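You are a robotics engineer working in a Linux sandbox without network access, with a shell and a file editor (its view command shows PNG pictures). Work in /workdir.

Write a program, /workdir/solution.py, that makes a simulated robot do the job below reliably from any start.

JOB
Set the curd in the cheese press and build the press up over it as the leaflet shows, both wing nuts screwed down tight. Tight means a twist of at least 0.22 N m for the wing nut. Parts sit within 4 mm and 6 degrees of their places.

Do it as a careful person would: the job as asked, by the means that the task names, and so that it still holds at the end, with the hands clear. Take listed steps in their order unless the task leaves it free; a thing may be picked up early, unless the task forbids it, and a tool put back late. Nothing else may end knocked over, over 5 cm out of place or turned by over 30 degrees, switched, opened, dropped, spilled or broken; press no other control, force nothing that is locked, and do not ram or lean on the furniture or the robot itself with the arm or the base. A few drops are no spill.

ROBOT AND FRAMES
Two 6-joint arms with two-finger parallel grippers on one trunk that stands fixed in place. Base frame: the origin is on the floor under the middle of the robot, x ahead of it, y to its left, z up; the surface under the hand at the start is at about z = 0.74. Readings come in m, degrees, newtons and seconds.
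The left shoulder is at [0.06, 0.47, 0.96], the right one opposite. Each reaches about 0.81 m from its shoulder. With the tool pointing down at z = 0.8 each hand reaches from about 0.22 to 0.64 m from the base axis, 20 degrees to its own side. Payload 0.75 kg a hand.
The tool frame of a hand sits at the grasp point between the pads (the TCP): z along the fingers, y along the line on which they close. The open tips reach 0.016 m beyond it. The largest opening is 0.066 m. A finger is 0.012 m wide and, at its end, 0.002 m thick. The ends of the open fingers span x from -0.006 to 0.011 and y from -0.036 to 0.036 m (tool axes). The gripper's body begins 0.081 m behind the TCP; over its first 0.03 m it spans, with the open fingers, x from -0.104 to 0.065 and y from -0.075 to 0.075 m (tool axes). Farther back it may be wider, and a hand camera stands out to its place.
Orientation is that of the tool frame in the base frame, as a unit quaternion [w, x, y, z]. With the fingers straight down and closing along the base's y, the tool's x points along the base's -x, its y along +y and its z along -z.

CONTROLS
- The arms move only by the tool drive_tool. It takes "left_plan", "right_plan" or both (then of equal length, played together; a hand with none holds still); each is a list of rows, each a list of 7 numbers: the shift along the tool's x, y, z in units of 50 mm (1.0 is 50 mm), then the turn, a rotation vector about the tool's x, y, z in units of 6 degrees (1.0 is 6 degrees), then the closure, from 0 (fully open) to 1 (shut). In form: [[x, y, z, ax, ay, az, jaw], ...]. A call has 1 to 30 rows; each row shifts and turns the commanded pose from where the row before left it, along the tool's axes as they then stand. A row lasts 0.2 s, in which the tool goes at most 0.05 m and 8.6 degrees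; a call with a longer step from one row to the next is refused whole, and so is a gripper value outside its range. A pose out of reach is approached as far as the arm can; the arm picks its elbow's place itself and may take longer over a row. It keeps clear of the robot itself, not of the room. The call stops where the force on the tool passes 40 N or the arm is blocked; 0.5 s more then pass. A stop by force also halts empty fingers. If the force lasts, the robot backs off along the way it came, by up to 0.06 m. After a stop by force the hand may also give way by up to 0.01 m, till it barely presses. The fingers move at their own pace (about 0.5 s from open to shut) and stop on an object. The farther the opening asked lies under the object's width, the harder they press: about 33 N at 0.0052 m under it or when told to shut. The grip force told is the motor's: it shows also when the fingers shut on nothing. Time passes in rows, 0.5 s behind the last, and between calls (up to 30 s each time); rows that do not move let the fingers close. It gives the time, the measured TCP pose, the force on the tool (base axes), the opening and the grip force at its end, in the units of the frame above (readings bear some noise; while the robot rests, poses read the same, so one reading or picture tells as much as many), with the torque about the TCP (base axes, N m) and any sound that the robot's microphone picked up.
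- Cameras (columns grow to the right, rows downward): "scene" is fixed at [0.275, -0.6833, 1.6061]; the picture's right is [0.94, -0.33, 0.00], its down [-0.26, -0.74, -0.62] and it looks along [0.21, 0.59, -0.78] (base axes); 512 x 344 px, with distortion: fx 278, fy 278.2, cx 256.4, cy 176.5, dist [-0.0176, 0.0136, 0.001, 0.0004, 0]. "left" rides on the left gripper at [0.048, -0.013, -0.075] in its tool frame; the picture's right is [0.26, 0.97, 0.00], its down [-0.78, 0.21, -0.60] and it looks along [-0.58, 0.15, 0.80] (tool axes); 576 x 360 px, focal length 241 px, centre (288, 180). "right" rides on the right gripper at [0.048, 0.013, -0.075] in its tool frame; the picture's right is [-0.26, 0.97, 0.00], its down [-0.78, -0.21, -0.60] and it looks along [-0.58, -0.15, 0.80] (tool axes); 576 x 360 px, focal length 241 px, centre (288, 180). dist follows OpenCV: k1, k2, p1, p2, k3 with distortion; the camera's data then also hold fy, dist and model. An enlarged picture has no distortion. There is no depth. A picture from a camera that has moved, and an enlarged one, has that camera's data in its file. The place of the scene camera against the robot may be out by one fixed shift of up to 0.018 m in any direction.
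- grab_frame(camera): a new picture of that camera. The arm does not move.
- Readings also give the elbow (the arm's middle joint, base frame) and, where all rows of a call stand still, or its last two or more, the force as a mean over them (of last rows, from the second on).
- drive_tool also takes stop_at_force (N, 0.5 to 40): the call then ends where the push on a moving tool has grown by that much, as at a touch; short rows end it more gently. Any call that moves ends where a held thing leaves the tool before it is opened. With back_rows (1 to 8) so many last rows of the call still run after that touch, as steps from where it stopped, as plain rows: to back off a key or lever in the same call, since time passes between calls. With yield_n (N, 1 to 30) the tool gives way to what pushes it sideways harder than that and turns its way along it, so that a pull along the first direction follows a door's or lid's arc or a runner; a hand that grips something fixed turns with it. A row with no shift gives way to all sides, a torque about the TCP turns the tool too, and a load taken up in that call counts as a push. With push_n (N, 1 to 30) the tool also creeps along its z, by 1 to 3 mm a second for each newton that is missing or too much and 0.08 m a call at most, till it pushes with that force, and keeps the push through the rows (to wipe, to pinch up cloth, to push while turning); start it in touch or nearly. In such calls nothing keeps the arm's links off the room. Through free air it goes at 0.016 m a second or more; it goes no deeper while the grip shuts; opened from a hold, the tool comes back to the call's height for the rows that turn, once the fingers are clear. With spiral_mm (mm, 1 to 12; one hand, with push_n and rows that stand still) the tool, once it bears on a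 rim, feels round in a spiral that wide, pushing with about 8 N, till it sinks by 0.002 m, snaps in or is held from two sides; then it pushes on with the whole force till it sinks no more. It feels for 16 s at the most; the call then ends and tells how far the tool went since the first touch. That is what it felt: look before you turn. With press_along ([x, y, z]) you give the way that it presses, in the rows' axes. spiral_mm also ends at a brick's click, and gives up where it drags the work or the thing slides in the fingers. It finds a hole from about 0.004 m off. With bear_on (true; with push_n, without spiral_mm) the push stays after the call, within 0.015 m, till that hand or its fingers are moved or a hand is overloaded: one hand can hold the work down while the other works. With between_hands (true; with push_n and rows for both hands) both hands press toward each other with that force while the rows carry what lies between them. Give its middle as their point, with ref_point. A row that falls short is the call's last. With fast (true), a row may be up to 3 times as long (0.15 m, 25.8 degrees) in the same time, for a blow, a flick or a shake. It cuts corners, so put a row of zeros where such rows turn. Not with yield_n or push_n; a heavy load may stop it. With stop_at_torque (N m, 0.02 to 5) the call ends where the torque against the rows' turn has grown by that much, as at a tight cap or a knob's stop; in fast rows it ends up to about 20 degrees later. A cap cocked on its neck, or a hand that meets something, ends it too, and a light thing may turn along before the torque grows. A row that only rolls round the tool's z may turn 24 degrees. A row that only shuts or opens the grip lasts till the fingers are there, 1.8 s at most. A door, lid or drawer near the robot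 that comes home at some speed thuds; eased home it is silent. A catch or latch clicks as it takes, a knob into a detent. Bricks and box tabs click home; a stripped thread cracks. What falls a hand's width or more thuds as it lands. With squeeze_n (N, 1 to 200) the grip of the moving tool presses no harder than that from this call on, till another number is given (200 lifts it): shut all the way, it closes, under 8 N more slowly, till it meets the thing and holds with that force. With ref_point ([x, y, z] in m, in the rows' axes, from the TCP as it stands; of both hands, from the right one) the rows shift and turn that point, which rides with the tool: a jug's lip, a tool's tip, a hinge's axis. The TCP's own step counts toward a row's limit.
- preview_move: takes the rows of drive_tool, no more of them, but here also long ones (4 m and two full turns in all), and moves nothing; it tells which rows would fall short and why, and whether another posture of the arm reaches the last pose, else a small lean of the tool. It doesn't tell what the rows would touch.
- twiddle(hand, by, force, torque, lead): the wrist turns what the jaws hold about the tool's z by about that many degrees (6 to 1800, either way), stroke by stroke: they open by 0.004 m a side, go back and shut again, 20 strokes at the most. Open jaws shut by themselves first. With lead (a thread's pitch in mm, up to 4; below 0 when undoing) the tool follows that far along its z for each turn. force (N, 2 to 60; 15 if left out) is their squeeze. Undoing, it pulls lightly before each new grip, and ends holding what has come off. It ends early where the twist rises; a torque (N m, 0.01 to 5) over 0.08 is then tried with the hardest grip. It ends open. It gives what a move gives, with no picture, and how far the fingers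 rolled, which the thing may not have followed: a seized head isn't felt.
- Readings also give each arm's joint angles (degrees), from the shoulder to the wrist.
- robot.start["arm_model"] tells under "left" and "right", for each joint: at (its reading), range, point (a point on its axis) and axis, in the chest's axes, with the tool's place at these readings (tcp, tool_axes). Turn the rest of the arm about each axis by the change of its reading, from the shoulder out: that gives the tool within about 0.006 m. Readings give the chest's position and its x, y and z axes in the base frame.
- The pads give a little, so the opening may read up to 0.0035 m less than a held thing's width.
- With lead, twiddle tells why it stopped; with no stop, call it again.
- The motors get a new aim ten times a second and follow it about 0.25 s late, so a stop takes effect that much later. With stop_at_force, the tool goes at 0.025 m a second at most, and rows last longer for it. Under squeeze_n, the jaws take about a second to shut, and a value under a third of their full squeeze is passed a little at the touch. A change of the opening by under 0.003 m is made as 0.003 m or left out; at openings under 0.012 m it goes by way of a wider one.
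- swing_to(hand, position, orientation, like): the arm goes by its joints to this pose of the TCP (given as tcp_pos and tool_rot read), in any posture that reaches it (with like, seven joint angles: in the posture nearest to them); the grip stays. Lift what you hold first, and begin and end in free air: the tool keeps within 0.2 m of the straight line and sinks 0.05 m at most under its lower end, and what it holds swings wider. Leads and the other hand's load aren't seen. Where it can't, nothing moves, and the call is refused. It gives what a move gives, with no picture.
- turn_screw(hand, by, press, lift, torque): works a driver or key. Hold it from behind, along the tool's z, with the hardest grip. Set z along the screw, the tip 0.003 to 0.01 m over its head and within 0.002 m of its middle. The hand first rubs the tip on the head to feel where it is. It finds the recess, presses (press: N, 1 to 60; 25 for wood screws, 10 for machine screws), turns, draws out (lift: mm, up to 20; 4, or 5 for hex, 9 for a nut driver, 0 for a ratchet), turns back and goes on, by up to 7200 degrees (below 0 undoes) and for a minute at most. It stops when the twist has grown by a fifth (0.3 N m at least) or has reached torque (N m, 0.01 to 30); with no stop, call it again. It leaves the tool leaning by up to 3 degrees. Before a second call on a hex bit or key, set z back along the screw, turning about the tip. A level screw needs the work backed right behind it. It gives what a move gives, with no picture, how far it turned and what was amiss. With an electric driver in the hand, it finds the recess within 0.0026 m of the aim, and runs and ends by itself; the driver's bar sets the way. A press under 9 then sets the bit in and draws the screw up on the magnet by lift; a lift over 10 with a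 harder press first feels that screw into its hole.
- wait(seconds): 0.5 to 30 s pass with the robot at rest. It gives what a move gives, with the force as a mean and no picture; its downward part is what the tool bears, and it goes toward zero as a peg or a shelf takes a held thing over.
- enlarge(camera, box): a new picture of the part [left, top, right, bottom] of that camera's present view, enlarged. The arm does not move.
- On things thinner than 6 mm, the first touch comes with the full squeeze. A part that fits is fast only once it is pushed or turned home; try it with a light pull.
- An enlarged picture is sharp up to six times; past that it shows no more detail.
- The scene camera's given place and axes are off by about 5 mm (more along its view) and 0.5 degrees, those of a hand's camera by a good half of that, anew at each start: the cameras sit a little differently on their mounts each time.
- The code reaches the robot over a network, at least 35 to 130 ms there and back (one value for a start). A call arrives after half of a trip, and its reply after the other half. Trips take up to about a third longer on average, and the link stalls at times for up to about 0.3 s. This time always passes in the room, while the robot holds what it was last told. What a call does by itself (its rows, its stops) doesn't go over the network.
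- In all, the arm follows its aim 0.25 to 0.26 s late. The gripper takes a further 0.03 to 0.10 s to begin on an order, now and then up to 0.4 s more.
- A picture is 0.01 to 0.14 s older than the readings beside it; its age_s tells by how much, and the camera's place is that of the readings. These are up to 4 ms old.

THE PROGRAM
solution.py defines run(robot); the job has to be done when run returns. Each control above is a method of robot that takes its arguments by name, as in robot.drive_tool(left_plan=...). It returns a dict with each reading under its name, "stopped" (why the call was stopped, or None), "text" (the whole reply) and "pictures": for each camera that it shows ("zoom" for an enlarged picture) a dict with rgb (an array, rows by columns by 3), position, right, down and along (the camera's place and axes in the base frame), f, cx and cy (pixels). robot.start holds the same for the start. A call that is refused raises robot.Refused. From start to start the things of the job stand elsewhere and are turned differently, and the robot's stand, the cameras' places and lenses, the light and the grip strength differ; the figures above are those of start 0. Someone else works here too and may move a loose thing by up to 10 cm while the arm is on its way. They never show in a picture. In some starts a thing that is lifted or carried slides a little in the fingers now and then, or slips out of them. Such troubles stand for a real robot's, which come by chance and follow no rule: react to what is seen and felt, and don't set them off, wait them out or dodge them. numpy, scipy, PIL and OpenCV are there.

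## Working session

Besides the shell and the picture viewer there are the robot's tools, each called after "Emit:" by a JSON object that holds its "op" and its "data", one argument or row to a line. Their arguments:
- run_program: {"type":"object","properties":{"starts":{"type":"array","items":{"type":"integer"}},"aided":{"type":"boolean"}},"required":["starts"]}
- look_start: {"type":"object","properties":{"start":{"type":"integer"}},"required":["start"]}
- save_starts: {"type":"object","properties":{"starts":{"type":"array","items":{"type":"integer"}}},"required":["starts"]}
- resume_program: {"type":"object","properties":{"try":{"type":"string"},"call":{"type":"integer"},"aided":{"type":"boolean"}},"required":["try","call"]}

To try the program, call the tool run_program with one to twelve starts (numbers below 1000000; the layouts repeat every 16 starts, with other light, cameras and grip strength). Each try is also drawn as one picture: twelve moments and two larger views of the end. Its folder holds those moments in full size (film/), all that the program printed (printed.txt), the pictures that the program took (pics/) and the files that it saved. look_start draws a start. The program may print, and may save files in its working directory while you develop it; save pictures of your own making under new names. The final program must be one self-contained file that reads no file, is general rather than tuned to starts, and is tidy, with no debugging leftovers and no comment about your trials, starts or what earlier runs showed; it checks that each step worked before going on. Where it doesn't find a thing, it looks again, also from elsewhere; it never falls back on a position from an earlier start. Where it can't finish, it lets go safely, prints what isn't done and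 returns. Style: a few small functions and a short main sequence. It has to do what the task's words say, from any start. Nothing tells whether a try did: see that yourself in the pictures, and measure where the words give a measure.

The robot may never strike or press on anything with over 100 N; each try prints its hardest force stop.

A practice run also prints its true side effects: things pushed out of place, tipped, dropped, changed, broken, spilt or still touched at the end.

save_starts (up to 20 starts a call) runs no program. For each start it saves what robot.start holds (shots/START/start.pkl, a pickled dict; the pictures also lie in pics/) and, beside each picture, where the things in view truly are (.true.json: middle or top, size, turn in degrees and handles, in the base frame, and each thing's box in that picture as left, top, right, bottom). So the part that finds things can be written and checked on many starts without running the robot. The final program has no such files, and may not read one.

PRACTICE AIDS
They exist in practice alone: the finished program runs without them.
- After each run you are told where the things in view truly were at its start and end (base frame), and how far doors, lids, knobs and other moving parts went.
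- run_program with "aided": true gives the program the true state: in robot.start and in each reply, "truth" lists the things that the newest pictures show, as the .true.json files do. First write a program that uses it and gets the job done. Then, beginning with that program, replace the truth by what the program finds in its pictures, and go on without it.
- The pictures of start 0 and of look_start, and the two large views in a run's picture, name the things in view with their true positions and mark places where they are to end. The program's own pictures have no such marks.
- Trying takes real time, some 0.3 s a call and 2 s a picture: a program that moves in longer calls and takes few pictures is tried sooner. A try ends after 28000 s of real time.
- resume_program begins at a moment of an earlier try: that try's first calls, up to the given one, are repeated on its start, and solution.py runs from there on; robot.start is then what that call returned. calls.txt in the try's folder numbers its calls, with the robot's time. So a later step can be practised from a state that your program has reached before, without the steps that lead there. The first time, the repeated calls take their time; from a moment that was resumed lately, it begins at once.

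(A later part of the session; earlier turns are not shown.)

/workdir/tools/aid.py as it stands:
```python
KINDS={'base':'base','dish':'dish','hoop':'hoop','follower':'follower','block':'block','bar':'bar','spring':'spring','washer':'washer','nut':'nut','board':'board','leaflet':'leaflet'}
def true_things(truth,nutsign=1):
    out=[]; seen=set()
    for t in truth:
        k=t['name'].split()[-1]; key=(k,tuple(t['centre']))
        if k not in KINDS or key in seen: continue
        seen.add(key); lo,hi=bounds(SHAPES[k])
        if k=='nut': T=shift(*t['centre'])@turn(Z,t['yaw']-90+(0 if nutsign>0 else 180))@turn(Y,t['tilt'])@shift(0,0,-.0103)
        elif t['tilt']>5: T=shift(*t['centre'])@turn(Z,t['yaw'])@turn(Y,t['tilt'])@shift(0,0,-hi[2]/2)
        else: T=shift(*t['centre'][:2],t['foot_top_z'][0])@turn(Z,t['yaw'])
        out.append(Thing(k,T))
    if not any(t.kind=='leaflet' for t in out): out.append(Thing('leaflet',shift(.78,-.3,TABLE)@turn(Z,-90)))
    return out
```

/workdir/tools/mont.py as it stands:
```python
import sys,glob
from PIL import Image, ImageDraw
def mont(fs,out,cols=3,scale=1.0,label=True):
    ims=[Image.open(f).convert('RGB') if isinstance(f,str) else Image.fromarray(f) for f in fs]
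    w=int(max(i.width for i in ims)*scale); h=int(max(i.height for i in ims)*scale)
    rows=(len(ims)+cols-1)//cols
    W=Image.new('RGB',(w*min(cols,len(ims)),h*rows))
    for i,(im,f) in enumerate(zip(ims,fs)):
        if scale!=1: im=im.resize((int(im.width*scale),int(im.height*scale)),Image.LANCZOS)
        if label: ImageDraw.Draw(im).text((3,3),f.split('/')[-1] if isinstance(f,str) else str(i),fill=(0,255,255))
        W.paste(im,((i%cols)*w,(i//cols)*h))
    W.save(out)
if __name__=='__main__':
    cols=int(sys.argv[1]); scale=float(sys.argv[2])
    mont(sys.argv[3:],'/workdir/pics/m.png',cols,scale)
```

View /workdir/runs/044_start47/film.png

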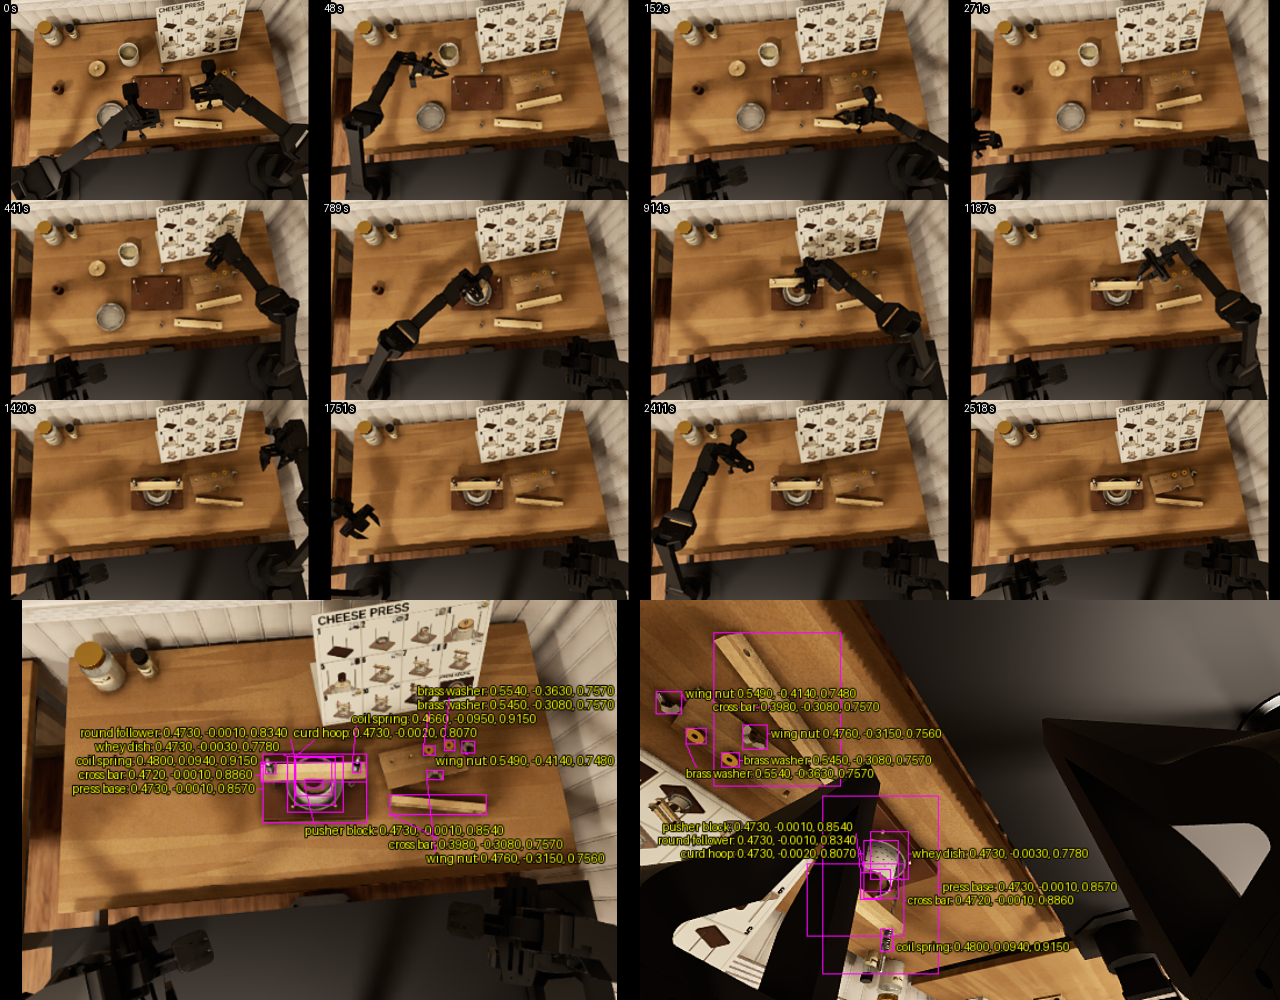

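```bash
cd /workdir; cat src/i_fit.py src/j_nuts.py
```

```text
# ---------------------------------------------------------------- building the press

# A part's place on the base (mm): along the rods' line, the height of its foot, how much higher that may be,
# and the height at which it meets its guide. The rods thicken at the ledge, where parts may catch.
Step = collections.namedtuple("Step", "kind x foot slack entry guide")
STEPS = [Step("dish", 0, 26, 3, 35, "base"), Step("hoop", 0, 30, 2.5, 35, "dish"), Step("follower", 0, 78, 4, 105, "hoop"),
         Step("block", 0, 92, 4, 110, "follower"), Step("bar", 0, 137, 8, ROD_TOP, "base"),
         *(Step("spring", x, 155, 8, ROD_TOP, "base") for x in (ROD_X, -ROD_X)), Step("bar", 0, 195, 6, ROD_TOP, "base"),
         *(Step("washer", x, 213, 6, ROD_TOP, "base") for x in (ROD_X, -ROD_X)),
         *(Step("nut", x, 223, 4, ROD_TOP, "base") for x in (ROD_X, -ROD_X))]
HOVER, PECK, LEDGE = 20, 7, 206
LEEWAY = np.array([1.5 * MM, 1.5 * MM, 0, 0, 0, 0.8])


def at_height(bench, step, height):
    """The part's pose on its way to its place, with its foot at the height (mm). It uses its play to keep to the middle."""
    guide = bench.all(step.guide)[0].pose
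    spot = apply(guide, step.x * MM * X) + np.clip(place_of(bench.base.pose - guide), -0.6 * MM, 0.6 * MM)
    return shift(*spot[:2], TABLE + height * MM) @ turn(Z, heading(bench.base.pose))


def safely_in(step):
    """The height (mm) from which a part finds its place by itself."""
    return max(step.foot, LEDGE - PECK if step.foot < LEDGE < step.entry else step.entry - 10)


def foot_height(thing):
    """How high (mm) the highest point of an upright part's foot is."""
    low, high = bounds(thing.solids)
    middle = (low + high) / 2
    return (apply(thing.pose, middle)[2] - middle[2] + length(thing.pose[2, :2] * high[:2]) - TABLE) / MM


def peepholes(bench, arm, points):
    """Two choices of tool poses, near the present one, from which the camera looks down on the points past the load."""
    (thing, held), across = arm.load, (0, -0.02, 0.02, -0.04, 0.04, -0.07, 0.07)
    poses = np.array([shift(*by) @ arm.pose for by in itertools.product(across, across, (0, 0.02, 0.045))])
    angles, sights = angles_for(arm.shoulder, poses), unit((poses @ camera_mount(arm.side))[:, :3, 3] - points.mean(0))
    costs = 0.2 * strain(angles) + np.where(room(arm, angles, bench.things) > 0.01, 0, np.inf)
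    costs += 6 * length(poses[:, :3, 3] - place_of(arm.pose)) - sights[:, 2]
    for index, pose in enumerate(poses):
        camera = pose @ camera_mount(arm.side)
        eye, local = place_of(camera), apply(inverse(camera), points)
        seen = (abs(FOCAL * local[:, :2]) < 0.45 * FRAME * local[:, 2:]).all(1)
        seen &= ~hidden(thing.solids, pose @ held, points, eye, 3 * MM) & ~hidden(fingers(arm.opening), pose, points, eye, 3 * MM)
        costs[index] -= 3 * seen.mean()
    apart = 2 * np.exp(-(length(sights - sights[costs.argmin()]) / 0.45) ** 2)
    return [poses[np.argsort(choice)[:min(np.isfinite(costs).sum(), 3)]] for choice in (costs + apart, costs)]


def find_mouth(bench, arm, step):
    """Brings the load over its guide and looks at that; a nut's guide is the rod's end together with the washer on it.
    Gives the part's pose where it is to meet the guide."""
    thing, guide, views = arm.load[0], bench.all(step.guide)[0], []
    ignored = [thing, guide]
    if step.kind == "nut":
        guide, ignored = Thing("rod's end", at_height(bench, step, 0)), ignored + bench.all("washer")
    mouth = carry(bench, arm, at_height(bench, step, step.entry), (step.entry - safely_in(step)) * MM, HOVER * MM)
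    points = apply(guide.pose, outer_points(guide.kind))
    points = points[gaps(points[:, None], 0, [Thing(thing.kind, mouth)]) < 0.022]
    points = points[gaps(points[:, None], 0, without(bench.things, *ignored)) > 0]
    for tools in peepholes(bench, arm, points):
        go(bench, arm, tools)
        views.append(look(bench, arm, np.r_[points + 8 * MM, points - 8 * MM]))
        views[-1].screens = [copy.copy(thing), *without(views[-1].screens, *ignored)]
    score, pose = locate(guide, [guide.pose], views, spread_of(2.5, 1, 0.01, 0.01 if step.x else 0.3))
    if score < 0.2:
        raise Trouble(f"the {guide.kind} is not where it was")
    mouth = pose @ inverse(guide.pose) @ mouth
    go(bench, arm, [shift(0, 0, HOVER * MM) @ mouth @ inverse(arm.load[1])])
    if look_at_load(bench, arm, 1) < 0.25:
        raise Trouble(f"the {thing.kind} is not to be seen in the hand")
    return mouth


def holding_at(arm, pose):
    """The tool's pose that has the load at the pose; at the end of the arm's reach, with the load leaning a little."""
    axis = unit(np.cross(place_of(pose) - arm.shoulder, Z))
    tools = np.array([nudged(pose, np.r_[0, 0, 0, lean * axis]) @ inverse(arm.load[1]) for lean in range(12)])
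    return tools[np.minimum(angles_for(arm.shoulder, tools)[:, 2], 15).argmax()]


def toward_rod(mouth, before, after):
    """The mouth, corrected by how a part has tipped on it: the rod stands under the side that has risen."""
    risen = np.cross(Z, step_between(before, after)[3:])
    beyond = place_of(after - mouth) @ unit(risen) + 1.5 * MM
    return shift(*unit(risen) * np.clip(beyond, 0, 1.5 * MM) * (length(risen) > 2.5)) @ mouth


def seat(bench, arm, step, mouth):
    """Works the load down its guide as far as the hand has room. Where it binds, it is pushed harder.
    Where it catches, it is lifted and tried a little off the middle of the play that it has shown."""
    def tool_at(level):
        return holding_at(arm, nudged(shift(0, 0, (level - step.entry) * MM) @ mouth, wanted + lead))

    def middle():
        return (np.min(offs[-8:], 0) + np.max(offs[-8:], 0)) / 2 if offs else 0

    thing, lead, offs, bias = arm.load[0], np.zeros(6), [], (place_of(mouth)[2] - TABLE) / MM - step.entry
    others, height = without(bench.things, thing), min(foot_height(thing), step.entry)
    inside = height < step.entry
    for peck in range(30):
        wanted, push = middle() + CHANCE.normal(0, (0.7 if offs else min(0.1 * peck, 0.8 if step.kind == "bar" else 1.3)) * LEEWAY), PECK
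        if inside:
            arm.glide([tool_at(height + 4)], 0.003, learn=0)
        else:
            arm.settle(tool_at(step.entry + 4))
        while push <= 4 * PECK:
            before = min(height, step.entry)
            tool = tool_at(max(before - PECK * (step.entry > LEDGE > before + 5), step.foot + 4) - push)
            if before < safely_in(step) + 3 and np.isinf(tool_costs(arm, tool[None], present_grip(arm).opening, EXACTLY, 0, others)):
                return
            stuck, unswung = not arm.glide([tool], 0.003, learn=0), thing.pose
            look_at_load(bench, arm, 0.5)
            height, off = foot_height(thing) - bias, step_between(mouth, thing.pose) * (LEEWAY > 0)
            if height < step.foot + step.slack + 0.1 * peck:
                return
            inside = height < step.entry - (14 if step.kind == "spring" else 3.5)
            if inside and step.kind == "spring" and length(off[:2]) > 8 * MM:
                raise Trouble("the spring went down beside its rod")
            lead = np.clip(lead - 0.4 * (off - wanted), -LEEWAY, LEEWAY)
            if stuck or not inside or -4 < height - LEDGE < 2.5:
                push = np.inf if stuck or height > before - 1.2 else push
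            elif height > before - 2.5:
                push += PECK
            if inside:
                offs.append(off)
                wanted = middle()
            elif step.kind == "washer":
                mouth = toward_rod(mouth, unswung, thing.pose)
    if not inside:
        raise Trouble(f"the {thing.kind} did not go in")


def release(bench, arm, rise):
    """Lets go of a part on its guide. The fingers open as wide as there is room for, so that it sinks freely."""
    others, openings = without(bench.things, arm.load[0]), np.minimum(arm.opening + np.array([0.03, 0.02]), 0.066)
    roomy = np.isfinite(tool_costs(arm, np.array([arm.pose] * 2), openings + 6 * MM, EXACTLY, rise, others))
    let_go(arm, max([*openings[roomy], present_grip(arm).opening]), rise)


def sight_on_press(bench, thing, guesses):
    """Measures the press anew, and a part on it."""
    views, before = views_of(bench, thing, bench.base), bench.base.pose
    score, pose = locate(bench.base, [before], views[::2], spread_of(3, 1, 0.01, 1.5))
    if score < 0.25:
        raise Trouble("the base is not where it was")
    score, seen = locate(thing, pose @ inverse(before) @ guesses, views[1::2], spread_of(1.5, 2, 2, 6))
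    bench.move_press(pose)
    if score < max(0.9 * LEAST_MATCH[thing.kind], 0.3):
        raise lost(thing, "is not to be seen on the press")
    thing.pose = on_table(pose) @ inverse(pose) @ seen


def on_guide(bench, step, thing, height, leeway):
    """Whether a part is upright on the step's guide, with its foot below the height and within the leeway of its line (mm)."""
    off = length((place_of(thing.pose) - apply(bench.base.pose, step.x * MM * X))[:2])
    return off < leeway * MM and tilt(thing.pose) < 12 and step.foot - 6 < foot_height(thing) < height


def sits(bench, step, thing):
    return on_guide(bench, step, thing, step.foot + step.slack + 0.5, 4)


def upright(thing, height):
    """The part's pose if it stood upright where it is, with its foot at the height (mm)."""
    return shift(*place_of(thing.pose)[:2], TABLE + height * MM) @ turn(Z, heading(thing.pose))


def check_seat(bench, thing, step):
    """Makes sure that a part that has been let go sits in its place."""
    heights = np.r_[np.arange(step.foot, foot_height(thing) + 5, 8), foot_height(thing)]
    over = at_height(bench, step, 0) @ turn(Z, heading(thing.pose) - heading(bench.base.pose))
    thing.pose, thing.lost = shift(0, 0, step.foot * MM) @ over, False
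    sight_on_press(bench, thing, np.array([shift(0, 0, height * MM) @ over for height in heights]))
    if not sits(bench, step, thing):
        raise Trouble(f"the {thing.kind} does not sit in its place")
    thing.pose, thing.fitted = upright(thing, step.foot), True


def plan_step(bench, step):
    """The part to take for a step, the arm and the grip for it, and where to put it first; None if into its place."""
    goal, across = at_height(bench, step, safely_in(step)), at_height(bench, step._replace(x=-step.x), safely_in(step))
    loose = [thing for thing in bench.all(step.kind) if not thing.fitted]
    for thing in sorted(loose, key=lambda thing: length(place_of(thing.pose - goal)) - 0.9 * length(place_of(thing.pose - across))):
        move = next_move(bench.arms, thing, goal, (step.entry - safely_in(step) + HOVER) * MM, bench.things, bench.tries[step])
        if move:
            bench.tries[step] += 1
            return thing, *move
    if step.kind == "bar":
        drag_bar(bench, thing)
    raise lost(thing, "lies where no hand can take it to its place")


def put_on(bench, arm, step, mouth, skew=np.zeros(3)):
    """Puts the load on its guide, which the arm finds off by the skew, and sees that it sits. It may also get there by slipping.
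    What stands under the bars has play, and is drawn to the base's middle."""
    thing = arm.load[0]
    try:
        seat(bench, arm, step, mouth)
        if step.kind in ("follower", "block"):
            arm.settle(shift(*(place_of(bench.base.pose - thing.pose) + skew)[:2]) @ arm.pose)
        release(bench, arm, max(step.entry + HOVER - foot_height(thing), HOVER) * MM)
    except Trouble:
        if arm.load:
            raise
        let_go(arm, arm.opening + 0.012, (step.entry + HOVER - foot_height(thing)) * MM)
    check_seat(bench, thing, step)


def fit_part(bench, step):
    """Takes a part to its place on the press, by way of the table if the grip has to change."""
    for thing in bench.all(step.kind):
        if not thing.fitted and sits(bench, step, thing):
            return check_seat(bench, thing, step)
    for _ in range(5):
        thing, arm, grip, stopover = plan_step(bench, step)
        begun = on_guide(bench, step, thing, step.entry - 8, 4 if step.x else 6)
        take(bench, arm, thing, grip)
        if begun and stopover is None:
            right_side_up(arm)
            return put_on(bench, arm, step, upright(thing, step.entry))
        lift(bench, arm)
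        if stopover is None:
            mouth = find_mouth(bench, arm, step)
            return put_on(bench, arm, step, mouth, place_of(mouth - at_height(bench, step, 0)))
        set_down(bench, arm, stopover)
        if not examine(bench, thing):
            raise lost(thing)
    raise Trouble(f"the {step.kind} does not come to lie so that it can be taken to its place")


# ---------------------------------------------------------------- screwing the nuts down

# The half-open fingers push the wings round like a pin spanner. The twist read includes up to 0.2 N m of friction.
SPANNER, CLEAR_OF_WINGS, WING_LEAD, STROKE_END = 0.024, 0.056, 31, 120
TWIST_STOP, TWIST_READ, PITCH, WASHER_TOP = 0.32, 0.55, 1.25, 216


def bearing(arm, point):
    x, y, _ = point - arm.shoulder
    return math.degrees(math.atan2(y, x))


def spanner_pose(arm, foot, lean, spin):
    """The tool's pose with its fingertips on either side of a nut's hub."""
    return (shift(*foot + 16 * MM * Z) @ turn(Z, bearing(arm, foot)) @ turn(Y, 180 - lean) @ turn(Z, spin)
            @ shift(-2.7 * MM, 0, -7 * MM))


def spanner_arm(arms, foot):
    """The arm that reaches a nut with the least lean, and that lean; None if none does."""
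    for lean, arm in itertools.product((0, 4, 8, 12, 15), arms):
        if angles_for(arm.shoulder, spanner_pose(arm, foot, lean, 0))[2] > 28:
            return arm, lean
    return None


def look_at_nut(bench, arm, nut):
    """The nut's pose as the hand over it sees it."""
    view = look(bench, arm, corners_of(nut, 0.01)).of(bench.base)
    score, pose = locate(nut, [nut.pose @ turn(Z, angle) for angle in (0, -15, 15)], [view], spread_of(1.2, 1.5, 0.3, 8))
    if score < 0.3:
        raise Trouble("a nut is not to be seen on its rod")
    return shift(*place_of(pose)) @ turn(Z, heading(pose))


def twist_home(arm):
    """Leans on the wings a little harder each time. Tells whether the nut stood the whole twist."""
    for lead in (1.5, 2, 2.5, 3, 3, 3, 3):
        arm.drive([arm.angles + [0, 0, 0, 0, 0, lead]], 0.02, learn=0)
        if arm.torque[2] > TWIST_READ:
            return True
    return False


def stroke(bench, arm, nut, lean):
    """Turns a nut by up to half a turn. Tells whether it has come tight."""
    seen = look_at_nut(bench, arm, nut)
    foot = place_of(seen)
    start = (bearing(arm, foot) - heading(seen) - 70 + 160) % 180 - 160
    poses = np.array([spanner_pose(arm, foot, lean, spin) for spin in np.linspace(start, STROKE_END, 16)])
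    arm.drive(angles_for(arm.shoulder, poses[:1]), 0.03)
    arm.settle(poses[0], 1.2 * MM)
    arm.grip(SPANNER)
    tight = not arm.glide(poses[1:], learn=0, stop_at_torque=TWIST_STOP) and twist_home(arm)
    turned = max(arm.angles[5] - start - 70 + WING_LEAD, 0)
    nut.pose = shift(0, 0, -turned / 360 * PITCH * MM) @ nut.pose @ turn(Z, heading(seen) - heading(nut.pose) - turned)
    arm.drive([arm.angles - [0, 0, 0, 0, 0, 12]], 0.02, learn=0)
    arm.grip(CLEAR_OF_WINGS)
    return tight


def sight_nut(bench, nut):
    """Measures a nut on its rod. Gives its height (mm) over the place where its washer belongs."""
    sight_on_press(bench, nut, np.array([nut.pose @ turn(Z, angle) for angle in range(0, 180, 20)]))
    return foot_height(nut) - WASHER_TOP


def turn_nut(bench, nut, strokes):
    """Gives a nut so many strokes at the most. Tells whether it has come tight."""
    reach = spanner_arm(bench.arms, place_of(nut.pose))
    if not reach:
        raise Trouble("a nut is out of reach")
    arm, lean = reach
    arm.grip(CLEAR_OF_WINGS)
    go(bench, arm, [shift(0, 0, 0.03) @ spanner_pose(arm, place_of(nut.pose), lean, spin) for spin in (90, 0, -90)])
    tight = any(stroke(bench, arm, nut, lean) for _ in range(strokes))
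    raise_hand(arm, LIFT)
    return tight


def run_down(bench, nut):
    """Runs a nut down to its washer."""
    for _ in range(3):
        gap = sight_nut(bench, nut)
        if gap < 2.5:
            return
        turn_nut(bench, nut, round(2 * (gap - 0.7) / PITCH))
    raise Trouble("a nut does not go down its rod")


def tighten(bench, nuts):
    """Works the nuts by turns, so that the bars stay level, until each has stood the twist with the other tight."""
    results = []
    for nut in 6 * nuts:
        gap = sight_nut(bench, nut)
        results.append(turn_nut(bench, nut, 3) and abs(gap) < 3.5)
        if sum(results[-3:]) == 3:
            return
    raise Trouble("the nuts do not come tight")
```

```bash
cd /workdir; cat src/k_pull.py; cat tools/dbg.py; cat tools/build.py
```

```text
# ---------------------------------------------------------------- pulling things within reach

# Pulled by a rod or a hole at one end, a thing follows like a trailer whose axle lies so far behind that.
TRAILS, EASY_REACH, MOST_REACH, LONGEST_PULL = {"base": 0.267, "bar": 0.15}, 0.545, 0.59, 0.1


def farther_rod(base):
    """How far the remoter rod stands from the shoulder that is nearest to it."""
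    rods = apply(base, np.outer((ROD_X, -ROD_X), MM * X))
    return max(min(length((rod - shoulder)[:2]) for shoulder in SHOULDERS.values()) for rod in rods)


def trailed(thing, end, way):
    """The thing's poses while one end (1 or -1) is pulled along the way."""
    poses = [thing.pose]
    for _ in range(12):
        rod, axle = apply(poses[-1], np.outer((ROD_X * MM, ROD_X * MM - TRAILS[thing.kind]), end * X))
        along = unit(rod + way / 12 - axle)
        poses.append(shift(*rod + way / 12 - ROD_X * MM * along) @ turn(Z, math.degrees(math.atan2(*end * along[1::-1]))))
    return poses


def rod_grip(bench, end, poses):
    """The arm and the tool's pose with which the rod is most easily pulled as the base goes through the poses; or None.
    A finger has to push the rod, as friction hardly holds it."""
    rods, choices = [apply(pose, np.array([end * ROD_X, 0, 62]) * MM) for pose in poses], []
    for arm in bench.arms:
        tools = np.array([turn(Z, bearing(arm, rods[0]) + swing) @ turn(Y, 180 - lean) @ shift(-3.7 * MM, 0, -5 * MM)
                          for swing in range(-75, 76, 15) for lean in (35, 45, 55, 65)])
        pushing = abs(tools[:, :3, 1] @ unit(rods[-1] - rods[0]))
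        costs = np.where(pushing > 0.8, 6 * (1 - pushing), np.inf)
        for rod, pose in zip(rods, poses):
            motion = pose @ inverse(poses[0])
            things = [Thing(thing.kind, motion @ thing.pose) if thing.fitted else thing for thing in bench.things]
            costs += tool_costs(arm, shift(*rod) @ tools, 0.036, APPROACH, 0, things)
        choices += [(-cost, arm, shift(*rods[0]) @ tool) for cost, tool in zip(costs, tools) if np.isfinite(cost)]
    return best(choices)[0][1:] if choices else None


def plan_pull(bench):
    """The first leg of the best clear pull that leaves both rods within easy reach: the rod's end, its way, the arm and its pose."""
    def awkward(base):
        return abs(base[1, 3]) + 10 * max(farther_rod(base) - EASY_REACH + 0.02, 0)

    loose, pulls = [thing for thing in bench.things if not thing.fitted], []
    plate = outer_points("base")[outer_points("base")[:, 2] < 0.03]
    for end, compass, far in itertools.product((1, -1), range(0, 360, 10), np.arange(0.03, 0.3, 0.015)):
        way = apply(turn(Z, compass), far * X)
        poses = trailed(bench.base, end, way)
        gain = awkward(bench.base.pose) - awkward(poses[-1]) - 0.3 * far
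        if farther_rod(poses[-1]) < EASY_REACH and gain > 0.04 and apply(poses[-1], plate)[:, 0].min() > 0.21:
            pulls.append((gain, end, way, poses))
    for _, end, way, poses in best(pulls, len(pulls)):
        gap = gaps(np.array([apply(pose, plate) for pose in poses]), 0, loose)
        way = way / math.ceil(length(way) / LONGEST_PULL)
        grip = gap.min() > min(gap[0] - 2 * MM, 0.015) and rod_grip(bench, end, trailed(bench.base, end, way)[::6])
        if grip:
            return end, way, *grip
    return None


def pull_press(bench, end, way, arm, tool):
    """Pulls a rod along the way, making up for what the arm gives, and measures where the press has got to."""
    arm.grip(0.036)
    go(bench, arm, [tool @ shift(0, 0, -BACK)])
    arm.settle(tool @ shift(0, 0, -0.02), 2 * MM)
    arm.glide([tool], 0.006, learn=0)
    arm.grip(0, squeeze_n=200)
    if any(arm.opening > 3 * MM and arm.glide([shift(*way) @ tool], 0.006, learn=0) for _ in range(8)):
        arm.glide([shift(*2 * way - place_of(arm.pose - tool)) @ tool], 0.006, learn=0)
    arm.glide([arm.pose], learn=0)
    bench.move_press(trailed(bench.base, end, place_of(arm.pose - tool) * [1, 1, 0])[-1])
    arm.grip(0.05)
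    arm.glide([arm.pose @ shift(0, 0, -BACK)])
    if not examine(bench, bench.base):
        raise Trouble("the base is not where it was")


def bring_within_reach(bench):
    """If a rod is too far off for screwing, pulls the press nearer as soon as there is room for that."""
    if farther_rod(bench.base.pose) > MOST_REACH:
        for pull in itertools.islice(iter(lambda: plan_pull(bench), None), 8):
            pull_press(bench, *pull)


def plan_drag(bench, bar):
    """The best clear drag after which a bar can be gripped: the arm, its pose with a fingertip's corner in a hole, and the way."""
    others, drags = without(bench.things, bar), []
    hooks = np.array([turn(Z, spin) @ turn(Y, 180 + lean) @ shift(-corner * MM, 0, -16 * MM)
                      for spin in range(0, 360, 15) for lean, corner in ((35, -1.3), (-40, 8.7))])
    for end, compass, far in itertools.product((1, -1), range(0, 360, 20), (0.06, 0.1, 0.14)):
        way, tools = apply(turn(Z, compass), far * X), shift(*apply(bar.pose, np.array([end * ROD_X, 0, 18]) * MM)) @ hooks
        poses = trailed(bar, end, way)
        gap = gaps(np.array([apply(pose, outer_points("bar")) for pose in poses]), 0, others)
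        if gap.min() > min(gap[0], 0.01) - 2 * MM and poses[-1][0, 3] > 0.25:
            there = costs_at(bench.arms, "bar", poses[-1], APPROACH, LIFT, others).min() + 5 * far
            for arm in bench.arms:
                costs = there + sum(tool_costs(arm, shift(*part * way) @ tools, 0, APPROACH, 0, others) for part in (0, 0.5, 1))
                drags += [(-cost, arm, tool, way) for cost, tool in zip(costs, tools) if np.isfinite(cost)]
    return [drag[1:] for drag in best(drags)]


def drag_bar(bench, bar):
    """Hooks a bar that no hand can grip by one of its holes, bears on it lightly and drags it to a freer place."""
    for arm, tool, way in plan_drag(bench, bar):
        arm.grip(0)
        tool = come_near(bench, arm, bar, tool[None])
        arm.glide([shift(0, 0, 3 * MM) @ tool], 0.003, learn=0)
        unloaded = arm.force[2]
        for depth in np.arange(2, 16, 1.5) * MM:
            if not arm.glide([shift(0, 0, -depth) @ tool], 0.003, learn=0) or arm.force[2] > unloaded + 6:
                break
        arm.glide([shift(*way - depth * Z) @ tool], 0.003, learn=0)
        raise_hand(arm, BACK)
# development only: logs by wrapping
import pickle,time,os,traceback
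np.set_printoptions(precision=2,suppress=True,linewidth=200)
N=[0]; U=np.array([1e3,1e3,1e3,1,1,1]); CALLS=[0]; LAST={}; G=globals()
_print=print
def print(*a):
    with open('log.txt','a') as f: _print(*a,file=f)
def overlay(view,items,name):
    im=np.clip(view.colours,0,255).astype(np.uint8).copy()
    for k,(solids,pose) in enumerate(items):
        for u in view.outline(solids,pose,5)[1]:
            x,y=int(round(u[0])),int(round(u[1]))
            if 0<=y<im.shape[0] and 0<=x<im.shape[1]: im[y:y+2,x:x+2]=[(0,255,0),(255,0,255),(0,255,255)][k%3]
    N[0]+=1; cv2.imwrite('o%04d_%s.jpg'%(N[0],name),im[:,:,::-1],[1,88]); return N[0]
def wrap(f):
    inner=G[f.__name__[1:]]; G[f.__name__[1:]]=lambda *a,**k:f(inner,*a,**k)
QUIET=[0]
@wrap
def _locate(f,thing,guesses,views,spread,*a):
    r=f(thing,guesses,views,spread,*a)
    if not QUIET[0]:
        for v in views[-2:]: n=overlay(v.of(thing),[(thing.solids,r[1])],thing.kind)
        print('  o%d'%n,thing.kind,'match %.2f'%r[0],'step',step_between(guesses[0],r[1])*U,'call',CALLS[0])
    return r
@wrap
def _pick_out(f,mosaic,kind,things,count,**k):
    QUIET[0]+=1; r=f(mosaic,kind,things,count,**k); QUIET[0]-=1
    print('  o0 picked',kind,['%.2f(%.0f,%.0f,%.0f)'%(s,*(place_of(t.pose)-TABLE*Z)*1e3) for s,t in r[:5]]); return r
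@wrap
def _examine(f,bench,thing):
    p=thing.pose; r=f(bench,thing); print('  examined',thing.kind,r,where(thing),'moved',(place_of(thing.pose-p)*1e3).round(),'call',CALLS[0]); return r
@wrap
def _close_finds(f,bench,thing,kinds):
    r=f(bench,thing,kinds); print('  close',thing.kind,(middle_of(thing)*1e3-[0,0,740]).round(),'->',['%s %.2f %s'%(t.kind,s,where(t)) for s,t in best(r,1)],'call',CALLS[0]); return r
def where(t): return '%s tilt %.0f yaw %.0f'%(((place_of(t.pose)-TABLE*Z)*1e3).round(),tilt(t.pose),heading(t.pose))
@wrap
def _plan_step(f,bench,step):
    t,arm,g,stop=r=f(bench,step); print('PLAN',step.kind,where(t),arm.side,'lean',round(180-tilt(g.pose)),(place_of(g.pose)*1e3).round(),'final' if stop is None else 'via %s'%place_of(stop),'call',CALLS[0]); return r
@wrap
def _look_at_load(f,bench,arm,slip,swings=(0,)):
    s=f(bench,arm,slip,swings)
    if slip==.5: t=arm.load[0]; print('  sink %.1f'%foot_height(t),(step_between(LAST['mouth'],t.pose)*U)[[0,1,3,4,5]],'F',arm.force,'m %.2f'%s,'o%d'%N[0],'call',CALLS[0])
    return s
@wrap
def _find_mouth(f,bench,arm,step):
    m=LAST['mouth']=f(bench,arm,step); print('  mouth',place_of(m-at_height(bench,step,step.entry))*1e3,'q',arm.angles.round()); checkpoint(bench,'mouth',step=STEPS.index(step),mouth=m); return m
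@wrap
def _check_seat(f,bench,thing,step):
    try: f(bench,thing,step)
    finally: report(bench.robot)
@wrap
def _sight_on_press(f,bench,thing,guesses):
    f(bench,thing,guesses); print('  sighted',thing.kind,'foot %.1f'%foot_height(thing),(apply(inverse(bench.base.pose),place_of(thing.pose))*1e3).round(1),'tilt %.1f'%tilt(thing.pose),'o%d'%N[0])
@wrap
def _persist(f,bench,action,*a,**k):
    if action is G['fit_part']: checkpoint(bench,'step',step=STEPS.index(a[0]))
    if action is G['run_down']: checkpoint(bench,'step',step=12)
    if action is G['tighten']: checkpoint(bench,'step',step=13)
    return f(bench,action,*a,**k)
@wrap
def _pull_press(f,bench,end,way,arm,tool):
    print('PULL',where(bench.base),end,way,arm.side,'expect',(lambda p:(place_of(p),heading(p)))(trailed(bench.base,end,way)[-1]),'call',CALLS[0]); f(bench,end,way,arm,tool); report(bench.robot)
@wrap
def _plan_drag(f,bench,bar):
    r=f(bench,bar); print('DRAG',where(bar),[(a.side,place_of(t),t[:3,2],w) for a,t,w in r],'call',CALLS[0]); return r
@wrap
def _stroke(f,bench,arm,nut,lean):
    h=heading(nut.pose); z=foot_height(nut); r=f(bench,arm,nut,lean)
    T=[t for t in LAST.get('zoom') or [] if t['name'] in('wing nut','brass washer') and length(np.array(t['centre'][:2])-nut.pose[:2,3])<.02]
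    print('  stroke',arm.side,lean,'from z %.1f yaw %.0f'%(z,h),'seen',LAST['seen'],r,'end torque',LAST.get('tq'),'true before',[(round(t['foot_top_z'][0]*1e3-740),t['yaw'],t['tilt']) for t in T],'call',CALLS[0],'t %.0f'%(time.time()-T0)); return r
@wrap
def _look_at_nut(f,bench,arm,nut):
    p=f(bench,arm,nut); LAST['seen']=(step_between(nut.pose,p)*U)[[0,1,2,5]].round(1); return p
@wrap
def _twist_home(f,arm):
    q=arm.angles[5]; r=f(arm); print('  twist',r,arm.torque,'went %.1f'%(arm.angles[5]-q)); return r
@wrap
def _measure_arm(f,bench,arm):
    f(bench,arm); print('calibrated',arm.side,len(arm.sightings),where(bench.base),arm.flaws[:6],'call',CALLS[0])
@wrap
def _find_tall_things(f,bench):
    f(bench); print('tall',[(t.kind,where(t)) for t in bench.things],'call',CALLS[0])
@wrap
def _survey(f,bench,*r,**k):
    try: f(bench,*r,**k)
    finally: compare(bench)
def compare(bench):
    T=bench.robot.truth
    if not T: return print('SURVEY',[(t.kind,where(t)) for t in bench.things if not t.fitted])
    b=[u for u in T if 'base' in u['name']]; d=(np.array(b[0]['centre'])-place_of(bench.base.pose))*[1,1,0] if b else 0; out=[]
    for t in bench.things:
        c=apply(t.pose,np.mean(bounds(t.solids),0))+d; e=[length((c-u['centre'])[:2])*1e3 for u in T if u['name'].split()[-1]==t.kind]
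        if not t.fitted: out.append('%s %s'%(t.kind,'%.0f'%min(e) if e else '?'))
    print('SURVEY errors',', '.join(out),'call',CALLS[0],'t %.0f'%(time.time()-T0))
T0=time.time()
_init=Trouble.__init__
def _new(s,*a): _init(s,*a); print('TROUBLE',*a,'call',CALLS[0],'in',[f.name for f in traceback.extract_stack()[:-1] if f.name[0] not in '_<'][-4:])
Trouble.__init__=_new
CAP=6500
class Cap(Exception): pass
class Spy:
    def __init__(s,r): s.r=r; s.start=r.start; s.Refused=r.Refused; s.truth=r.start.get('truth')
    def __getattr__(s,n):
        def f(*a,**k):
            if time.time()-T0>CAP: print('CAP reached'); raise Cap()
            CALLS[0]+=1; o=getattr(s.r,n)(*a,**k); LAST['reply']=o
            if n=='enlarge': LAST['zoom']=o.get('truth')
            if 'stop_at_torque' in k: LAST['tq']=o[('left' if 'left_plan' in k else 'right')+'_torque'][2]
            if o.get('truth') and n=='grab_frame': s.truth=o['truth']
            if o.get('stopped'):
                side='left' if 'left_plan' in k else 'right'; print('  STOPPED call',CALLS[0],o['stopped'][:80],'of',len(k.get(side+'_plan',())),o[side+'_tcp_pos'],o[side+'_joint angles'])
            if 'out of reach' in o['text']: print('  SHORT call',CALLS[0],[l for l in o['text'].splitlines() if 'out of reach' in l][0][:300])
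            for w in('thud','click','crack','sound','heard'):
                if w in o['text'] : print('  SOUND call',CALLS[0],[l for l in o['text'].splitlines() if w in l][:1]); break
            return o
        return f
def report(robot,base_name='press base'):
    if not robot.truth: return
    robot.grab_frame(camera='scene'); T=robot.truth; b=[t for t in T if t['name']==base_name]
    if not b: return
    b=b[0]; B=shift(*b['centre'][:2],TABLE)@turn(Z,b['yaw'])
    on=sorted([t for t in T if t is not b and (abs(apply(inverse(B),t['centre'])[:2])<[.13,.085]).all()],key=lambda t:t['foot_top_z'][0])
    print('  TRUTH',b['centre'][:2],b['yaw'],*['%s%s/%s'%(t['name'].split()[-1],(apply(inverse(B),[*t['centre'][:2],t['foot_top_z'][0]])*1e3).round().astype(int).tolist(),t['tilt']) for t in on[-3:]],'t %.0f'%(time.time()-T0))
def checkpoint(bench,tag,**extra):
    arms=[{k:v for k,v in a.__dict__.items() if k not in('robot','reply','load')}|dict(load=a.load and (bench.things.index(a.load[0]),a.load[1])) for a in bench.arms]
    pickle.dump(dict(call=CALLS[0],arms=arms,things=[{k:v for k,v in t.__dict__.items() if k!='solids'} for t in bench.things],extra=extra),open('ck%04d_%s%s.pkl'%(CALLS[0],tag,extra.get('step','')),'wb'))
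def restore(bench,c):
    CALLS[0]=c['call']
    for d in c['things']: t=Thing(d['kind'],d['pose']); t.__dict__.update(d); bench.things.append(t)
    bench.base=bench.all('base')[0]
    for a,d in zip(bench.arms,c['arms']): a.__dict__.update(d); a.load=d['load'] and (bench.things[d['load'][0]],d['load'][1])
    return c['extra']
LOOKS=[]
def state(bench):
    return dict(arms=[dict(readings=a.readings,flaws=a.flaws,opening=a.opening,force=a.force,load=a.load and (bench.things.index(a.load[0]),a.load[1])) for a in bench.arms],things=[{k:v for k,v in t.__dict__.items() if k!='solids'} for t in bench.things])
@wrap
def _look(f,bench,arm,points):
    v=f(bench,arm,points); names=[f.name for f in traceback.extract_stack()[:-1] if f.name[0] not in '_<'][-5:]
    with open('looks.pkl','ab') as o: pickle.dump(dict(call=CALLS[0],side=arm.side,by=names,truth=LAST.get('zoom'),**state(bench)),o)
    return v
@wrap
def _measure_leaflet(f,bench):
    try: f(bench)
    finally: print('leaflet',where(bench.all('leaflet')[0]),[(t['centre'],t['yaw']) for t in LAST.get('zoom') or [] if t['name']=='leaflet'],'call',CALLS[0])
@wrap
def _spot_leaflet(f,*a):
    r=f(*a); print('  o0 leaflet %.2f'%r[0],place_of(r[1]),round(heading(r[1]))); return r
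@wrap
def _take_stock(f,bench):
    if not CHECKPOINT: return f(bench)
    import base64; k=restore(bench,pickle.loads(base64.b64decode(CHECKPOINT)))['step']; LAST['skip']=STEPS[:k]
@wrap
def _fit_part(f,bench,step):
    if step not in LAST.get('skip',()): f(bench,step)
@wrap
def _run(f,robot):
    robot=Spy(robot)
    try: f(robot)
    except Cap: G['CAP']+=100
    except Exception: print(traceback.format_exc()); raise
    report(robot); print('END',CALLS,'t %.0f'%(time.time()-T0))
import glob,sys,base64
args=[a for a in sys.argv[1:] if not a.endswith('.pkl')]; cks=[a for a in sys.argv[1:] if a.endswith('.pkl')]
src=''.join(open(f).read() for f in sorted(glob.glob('/workdir/src/*.py')))
for f in args: src+='\n\n'+open(f).read()
if args: src+='\nCHECKPOINT=%r\n'%(base64.b64encode(open(cks[0],'rb').read()) if cks else None)
open('/workdir/solution.py','w').write(src); compile(src,'solution.py','exec'); print(len(src.splitlines()),'lines')
```

```bash
cd /workdir; cat tools/dev.py | head -120; cat tools/t7.py; sed -n 640,680p runs/044_start47/calls.txt | cut -c1-200
```

```text
import sys,pickle,json,glob,time
sys.path.insert(0,'/workdir/tools')
from mont import mont
import os
def load(*names):
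    g=sys._getframe(1).f_globals
    for f in sorted(glob.glob('/workdir/src/*.py')):
        if not names or os.path.basename(f)[0] in names: exec(compile(open(f).read(),f,'exec'),g)
    g['np'].set_printoptions(precision=4,suppress=True,linewidth=200)
import numpy as np, cv2
def campose(pic):
    T=np.eye(4); M=np.array([pic['right'],pic['down'],pic['along']]).T; U,_,V=np.linalg.svd(M); T[:3,:3]=U@V; T[:3,3]=pic['position']; return T
def draw(view,items,scale=1,crop=None):
    im=np.clip(view.colours,0,255).astype(np.uint8).copy()
    if scale!=1: im=cv2.resize(im,None,fx=scale,fy=scale,interpolation=cv2.INTER_CUBIC)
    for k,(solids,pose) in enumerate(items):
        _,px,_=view.outline(solids,pose,4/scale)
        for u in (px+0.5)*scale-0.5:
            x,y=int(round(u[0])),int(round(u[1]))
            if 0<=y<im.shape[0] and 0<=x<im.shape[1]: im[y:y+2,x:x+2]=[(0,255,0),(0,255,255),(255,0,255),(255,255,0)][k%4]
    return im
import functools
@functools.cache
def picmap(run):
    calls=[int(l.split()[0]) for l in open(f'/workdir/runs/{run}/calls.txt') if 'enlarge' in l]
    files=sorted(glob.glob(f'/workdir/runs/{run}/pics/*_zoom.png'),key=lambda f:int(os.path.basename(f).split('_')[0])); return dict(zip(calls[::-1],files[::-1]))
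def picture(run,call):
    f=picmap(run)[call]; p=json.load(open(f[:-3]+'json')); p['rgb']=cv2.imread(f)[:,:,::-1]; return p
def bench_of(G,path):
    c=pickle.load(open(path,'rb'))
    class R: start=pickle.load(open('/workdir/shots/0/start.pkl','rb'))
    b=G['Bench'](R)
    for d in c['things']: t=G['Thing'](d['kind'],d['pose']); t.__dict__.update(d); b.things.append(t)
    b.base=b.all('base')[0]
    for a,d in zip(b.arms,c['arms']): a.__dict__.update(d); a.load=d['load'] and (b.things[d['load'][0]],d['load'][1])
    return b,c
U=np.array([1e3,1e3,1e3,1,1,1])
def view_at(G,bench,run,call,side=None,opening=None):
    """Rebuilds the calibrated view of a call; moves the arm there."""
    st=pickle.load(open('/workdir/shots/%d/start.pkl'%(int(run.split('start')[1])%16),'rb')); p=picture(run,call); opts=[]
    for arm in bench.arms:
        if side and arm.side!=side: continue
        T=np.eye(4); T[:3,3]=st[arm.side+'_tcp_pos']; T[:3,:3]=G['Rotation'].from_quat(np.roll(st[arm.side+'_tool_rot'],-1)).as_matrix()
        tool=campose(p)@np.linalg.inv(np.linalg.inv(T)@campose(st['pictures'][arm.side])); q=G['angles_for'](G['SHOULDERS'][arm.side],tool)
        opts.append((min(G['strain'](q),50)+abs(q[0])/100,arm,q))
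    _,arm,q=min(opts,key=lambda o:o[0]); arm.readings=q
    if opening is not None: arm.opening=opening
    if arm.load: arm.load[0].pose=arm.pose@arm.load[1]
    v=G['View'](p,arm.camera(q,arm.flaws)); v.screens=[G['Thing']('hand',arm.pose,G['fingers'](arm.opening)+G['knuckles'](arm.opening)),G['STAND'],*bench.things]
    return v,arm
def save(ims,cols=2,name='m'):
    ims=list(ims); ims+=[0*ims[0]]*(-len(ims)%cols); cv2.imwrite('/workdir/pics/%s.png'%name,np.vstack([np.hstack(ims[i:i+cols]) for i in range(0,len(ims),cols)])[:,:,::-1])
def looks(run):
    out=[]
    with open(f'/workdir/runs/{run}/looks.pkl','rb') as f:
        try:
            while 1: out.append(pickle.load(f))
        except EOFError: return out
@functools.cache
def _start(): return pickle.load(open('/workdir/shots/0/start.pkl','rb'))
def bench_at(G,L):
    class R: start=_start()
    b=G['Bench'](R)
    for d in L['things']: t=G['Thing'](d['kind'],d['pose']); t.__dict__.update(d); b.things.append(t)
    b.base=(b.all('base') or [None])[0]
    for a,d in zip(b.arms,L['arms']): a.__dict__.update(d); a.load=d['load'] and (b.things[d['load'][0]],d['load'][1])
    return b
def view_of(G,run,L,b=None):
    """The view of a logged look; with b, its screens are b's things."""
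    own=bench_at(G,L); arm=[a for a in own.arms if a.side==L['side']][0]
    v=G['View'](picture(run,L['call']),arm.camera(arm.readings,arm.flaws))
    v.screens=[G['Thing']('hand',arm.pose,G['fingers'](arm.opening)+G['knuckles'](arm.opening)),G['STAND'],*(b or own).things,*own.other(arm).body()]
    return v
# offline planner check: python3 tools/t7.py N...
from fake import *
load(); exec(open('/workdir/tools/aid.py').read())
class V:
    def __init__(s): s.screens=[]; s.camera=np.eye(4)
    def of(s,t): return s
def examine(bench,thing): views_of(bench,thing); return True
Arm.view=lambda s,p=None:V(); locate=lambda thing,guesses,*a,**k:(1,guesses[0])
_take=take; _seat=seat; _find=find_mouth
def take(bench,arm,t,grip):
    global line
    line+='%s%d'%(arm.side[0].upper(),round(180-tilt(grip.pose))); og=arm.grip
    def gr(o,**k): robot.width=grip.width-.001 if o==0 else None; og(o,**k)
    arm.grip=gr
    try: _take(bench,arm,t,grip)
    finally: del arm.grip
    line+='(e%d) '%arm.angles[2]
def find_mouth(bench,arm,step):
    global line
    m=_find(bench,arm,step); line+='[e%d] '%arm.angles[2]; return m
def check_seat(bench,thing,step):
    views_of(bench,thing,bench.base); thing.pose=at_height(bench,step,step.foot); thing.fitted=True
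play=lambda a:np.zeros(6)
def setup(n,move=None):
    global robot
    robot=Fake(n,globals()); bench=Bench(robot); bench.keep_above(TALLEST); withdraw(bench); bench.keep_above(0)
    bench.things=true_things(truth(n)); bench.base=bench.all('base')[0]; bench.base.fitted=True; bench.base.pose=on_table(bench.base.pose)
    return bench
if __name__=='__main__':
  for n in map(int,sys.argv[1:]):
    t0=time.time(); line=f'{n}: '; bench=setup(n)
    line+='far %.3f '%farther_rod(bench.base.pose)
    for step in STEPS:
        c=[t for t in bench.things if t.kind==step.kind and not t.fitted]
        if not c: continue
        line+=step.kind+':'; robot.width=None
        try:
            fit_part(bench,step); p=bench.base.pose; bring_within_reach(bench)
            if p is not bench.base.pose: line+='PULL(%.3f %.3f %.0f) '%(*place_of(bench.base.pose)[:2],heading(bench.base.pose))
        except ZeroDivisionError: pass
        except Trouble as e:
            line+='X(%s) '%str(e)[-22:]; c[0].fitted=True; c[0].pose=at_height(bench,step,step.foot)
            for t in c: t.lost=False
            for arm in bench.arms: arm.load=None; arm.__dict__.pop('grip',None)
            withdraw(bench)
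    for x in(ROD_X,-ROD_X):
        r=spanner_arm(bench.arms,apply(bench.base.pose,np.array([x,0,223])*MM)); line+='span:%s '%(r and (r[0].side[0],r[1]),)
    print(line,robot.calls,robot.rows,round(time.time()-t0),flush=True)
640 1205.3 s enlarge
641 1205.3 s enlarge
642 1211.0 s drive_tool
643 1211.0 s enlarge
644 1211.1 s enlarge
645 1212.1 s grab_frame
646 1213.3 s drive_tool
647 1217.2 s drive_tool
648 1217.3 s enlarge
649 1219.0 s drive_tool
650 1219.8 s drive_tool
651 1220.5 s drive_tool
652 1221.3 s drive_tool
653 1221.3 s enlarge
654 1222.5 s drive_tool
655 1224.0 s drive_tool
656 1225.2 s drive_tool
657 1226.7 s drive_tool
658 1229.9 s drive_tool
659 1232.5 s drive_tool
660 1239.2 s drive_tool
661 1240.1 s drive_tool
662 1241.5 s drive_tool
663 1241.5 s enlarge
664 1246.7 s drive_tool
665 1246.8 s enlarge
666 1253.2 s drive_tool
667 1253.3 s enlarge
668 1257.5 s drive_tool
669 1257.5 s enlarge
670 1261.1 s drive_tool
671 1261.1 s enlarge
672 1262.5 s drive_tool
673 1262.6 s enlarge
674 1264.5 s drive_tool
675 1264.5 s enlarge
676 1274.5 s drive_tool
677 1274.6 s enlarge
678 1277.4 s drive_tool
679 1277.5 s enlarge
680 1279.5 s drive_tool
```

```bash
cd /workdir; for d in runs/03[1-8]_start* runs/04[2-4]_start*; do [ -f $d/log.txt ] && grep -B1 "slipped out" $d/log.txt | grep -v '^--' | paste - - | sed -E 's/.*of ([0-9]+) \[([^]]*)\].*TROUBLE the ([a-z]+) slipped out of the fingers call ([0-9]+) in (.*)/\3 \2 call \4 \5/' | sed "s|^|$(basename $d) |" | cut -c1-170; done | sort -k2,2 | head -80
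```

```text
043_start60   SOUND call 602 ['heard: thud']	TROUBLE the spring slipped out of the fingers call 602 in ['travel', 'drive', 'send', 'lost']
043_start61   SOUND call 1016 ['heard: thud']	TROUBLE the nut slipped out of the fingers call 1016 in ['travel', 'drive', 'send', 'lost']
043_start73   SOUND call 318 ['heard: thud']	TROUBLE the block slipped out of the fingers call 318 in ['travel', 'drive', 'send', 'lost']
044_start47   SOUND call 257 ['heard: thud']	TROUBLE the follower slipped out of the fingers call 257 in ['travel', 'drive', 'send', 'lost']
031_start10   STOPPED call 237 stopped in row 22 (left hand): the held thing left the tool; the commanded pose is now the	TROUBLE the dish slipped out of the fingers call
031_start15   STOPPED call 411 stopped in row 5 (left hand): the held thing left the tool; the commanded pose is now the 	TROUBLE the follower slipped out of the fingers 
031_start4   STOPPED call 188 stopped in row 24 (left hand): the held thing left the tool; the commanded pose is now the	TROUBLE the dish slipped out of the fingers call 
031_start7   STOPPED call 1079 stopped in row 2 (left hand): the held thing left the tool; the commanded pose is now the 	TROUBLE the nut slipped out of the fingers call 
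031_start8   STOPPED call 567 stopped in row 13 (left hand): the held thing left the tool; the commanded pose is now the	TROUBLE the dish slipped out of the fingers call 
035_start34 bar 0.4619, -0.0771, 1.0501 call 387 ['raise_hand', 'drive', 'send', 'lost']
035_start34 bar 0.5009, -0.1161, 1.0048 call 560 ['travel', 'drive', 'send', 'lost']
043_start60 bar 0.3206, -0.3439, 0.795 call 753 ['glide', 'drive', 'send', 'lost']
044_start47 bar 0.392, -0.303, 0.9121 call 658 ['travel', 'drive', 'send', 'lost']
043_start60 block 0.5143, 0.0881, 0.9098 call 414 ['glide', 'drive', 'send', 'lost']
043_start62 block 0.2722, 0.5137, 0.8214 call 360 ['glide', 'drive', 'send', 'lost']
044_start44 block 0.2795, 0.0481, 0.8901 call 394 ['travel', 'drive', 'send', 'lost']
044_start62 dish 0.3128, 0.1591, 0.9306 call 180 ['travel', 'drive', 'send', 'lost']
044_start23 spring 0.5039, -0.3652, 0.8083 call 476 ['travel', 'drive', 'send', 'lost']
043_start62 washer 0.4238, 0.1131, 0.9723 call 787 ['raise_hand', 'drive', 'send', 'lost']
044_start62 washer 0.3074, 0.2407, 1.0106 call 768 ['travel', 'drive', 'send', 'lost']
```

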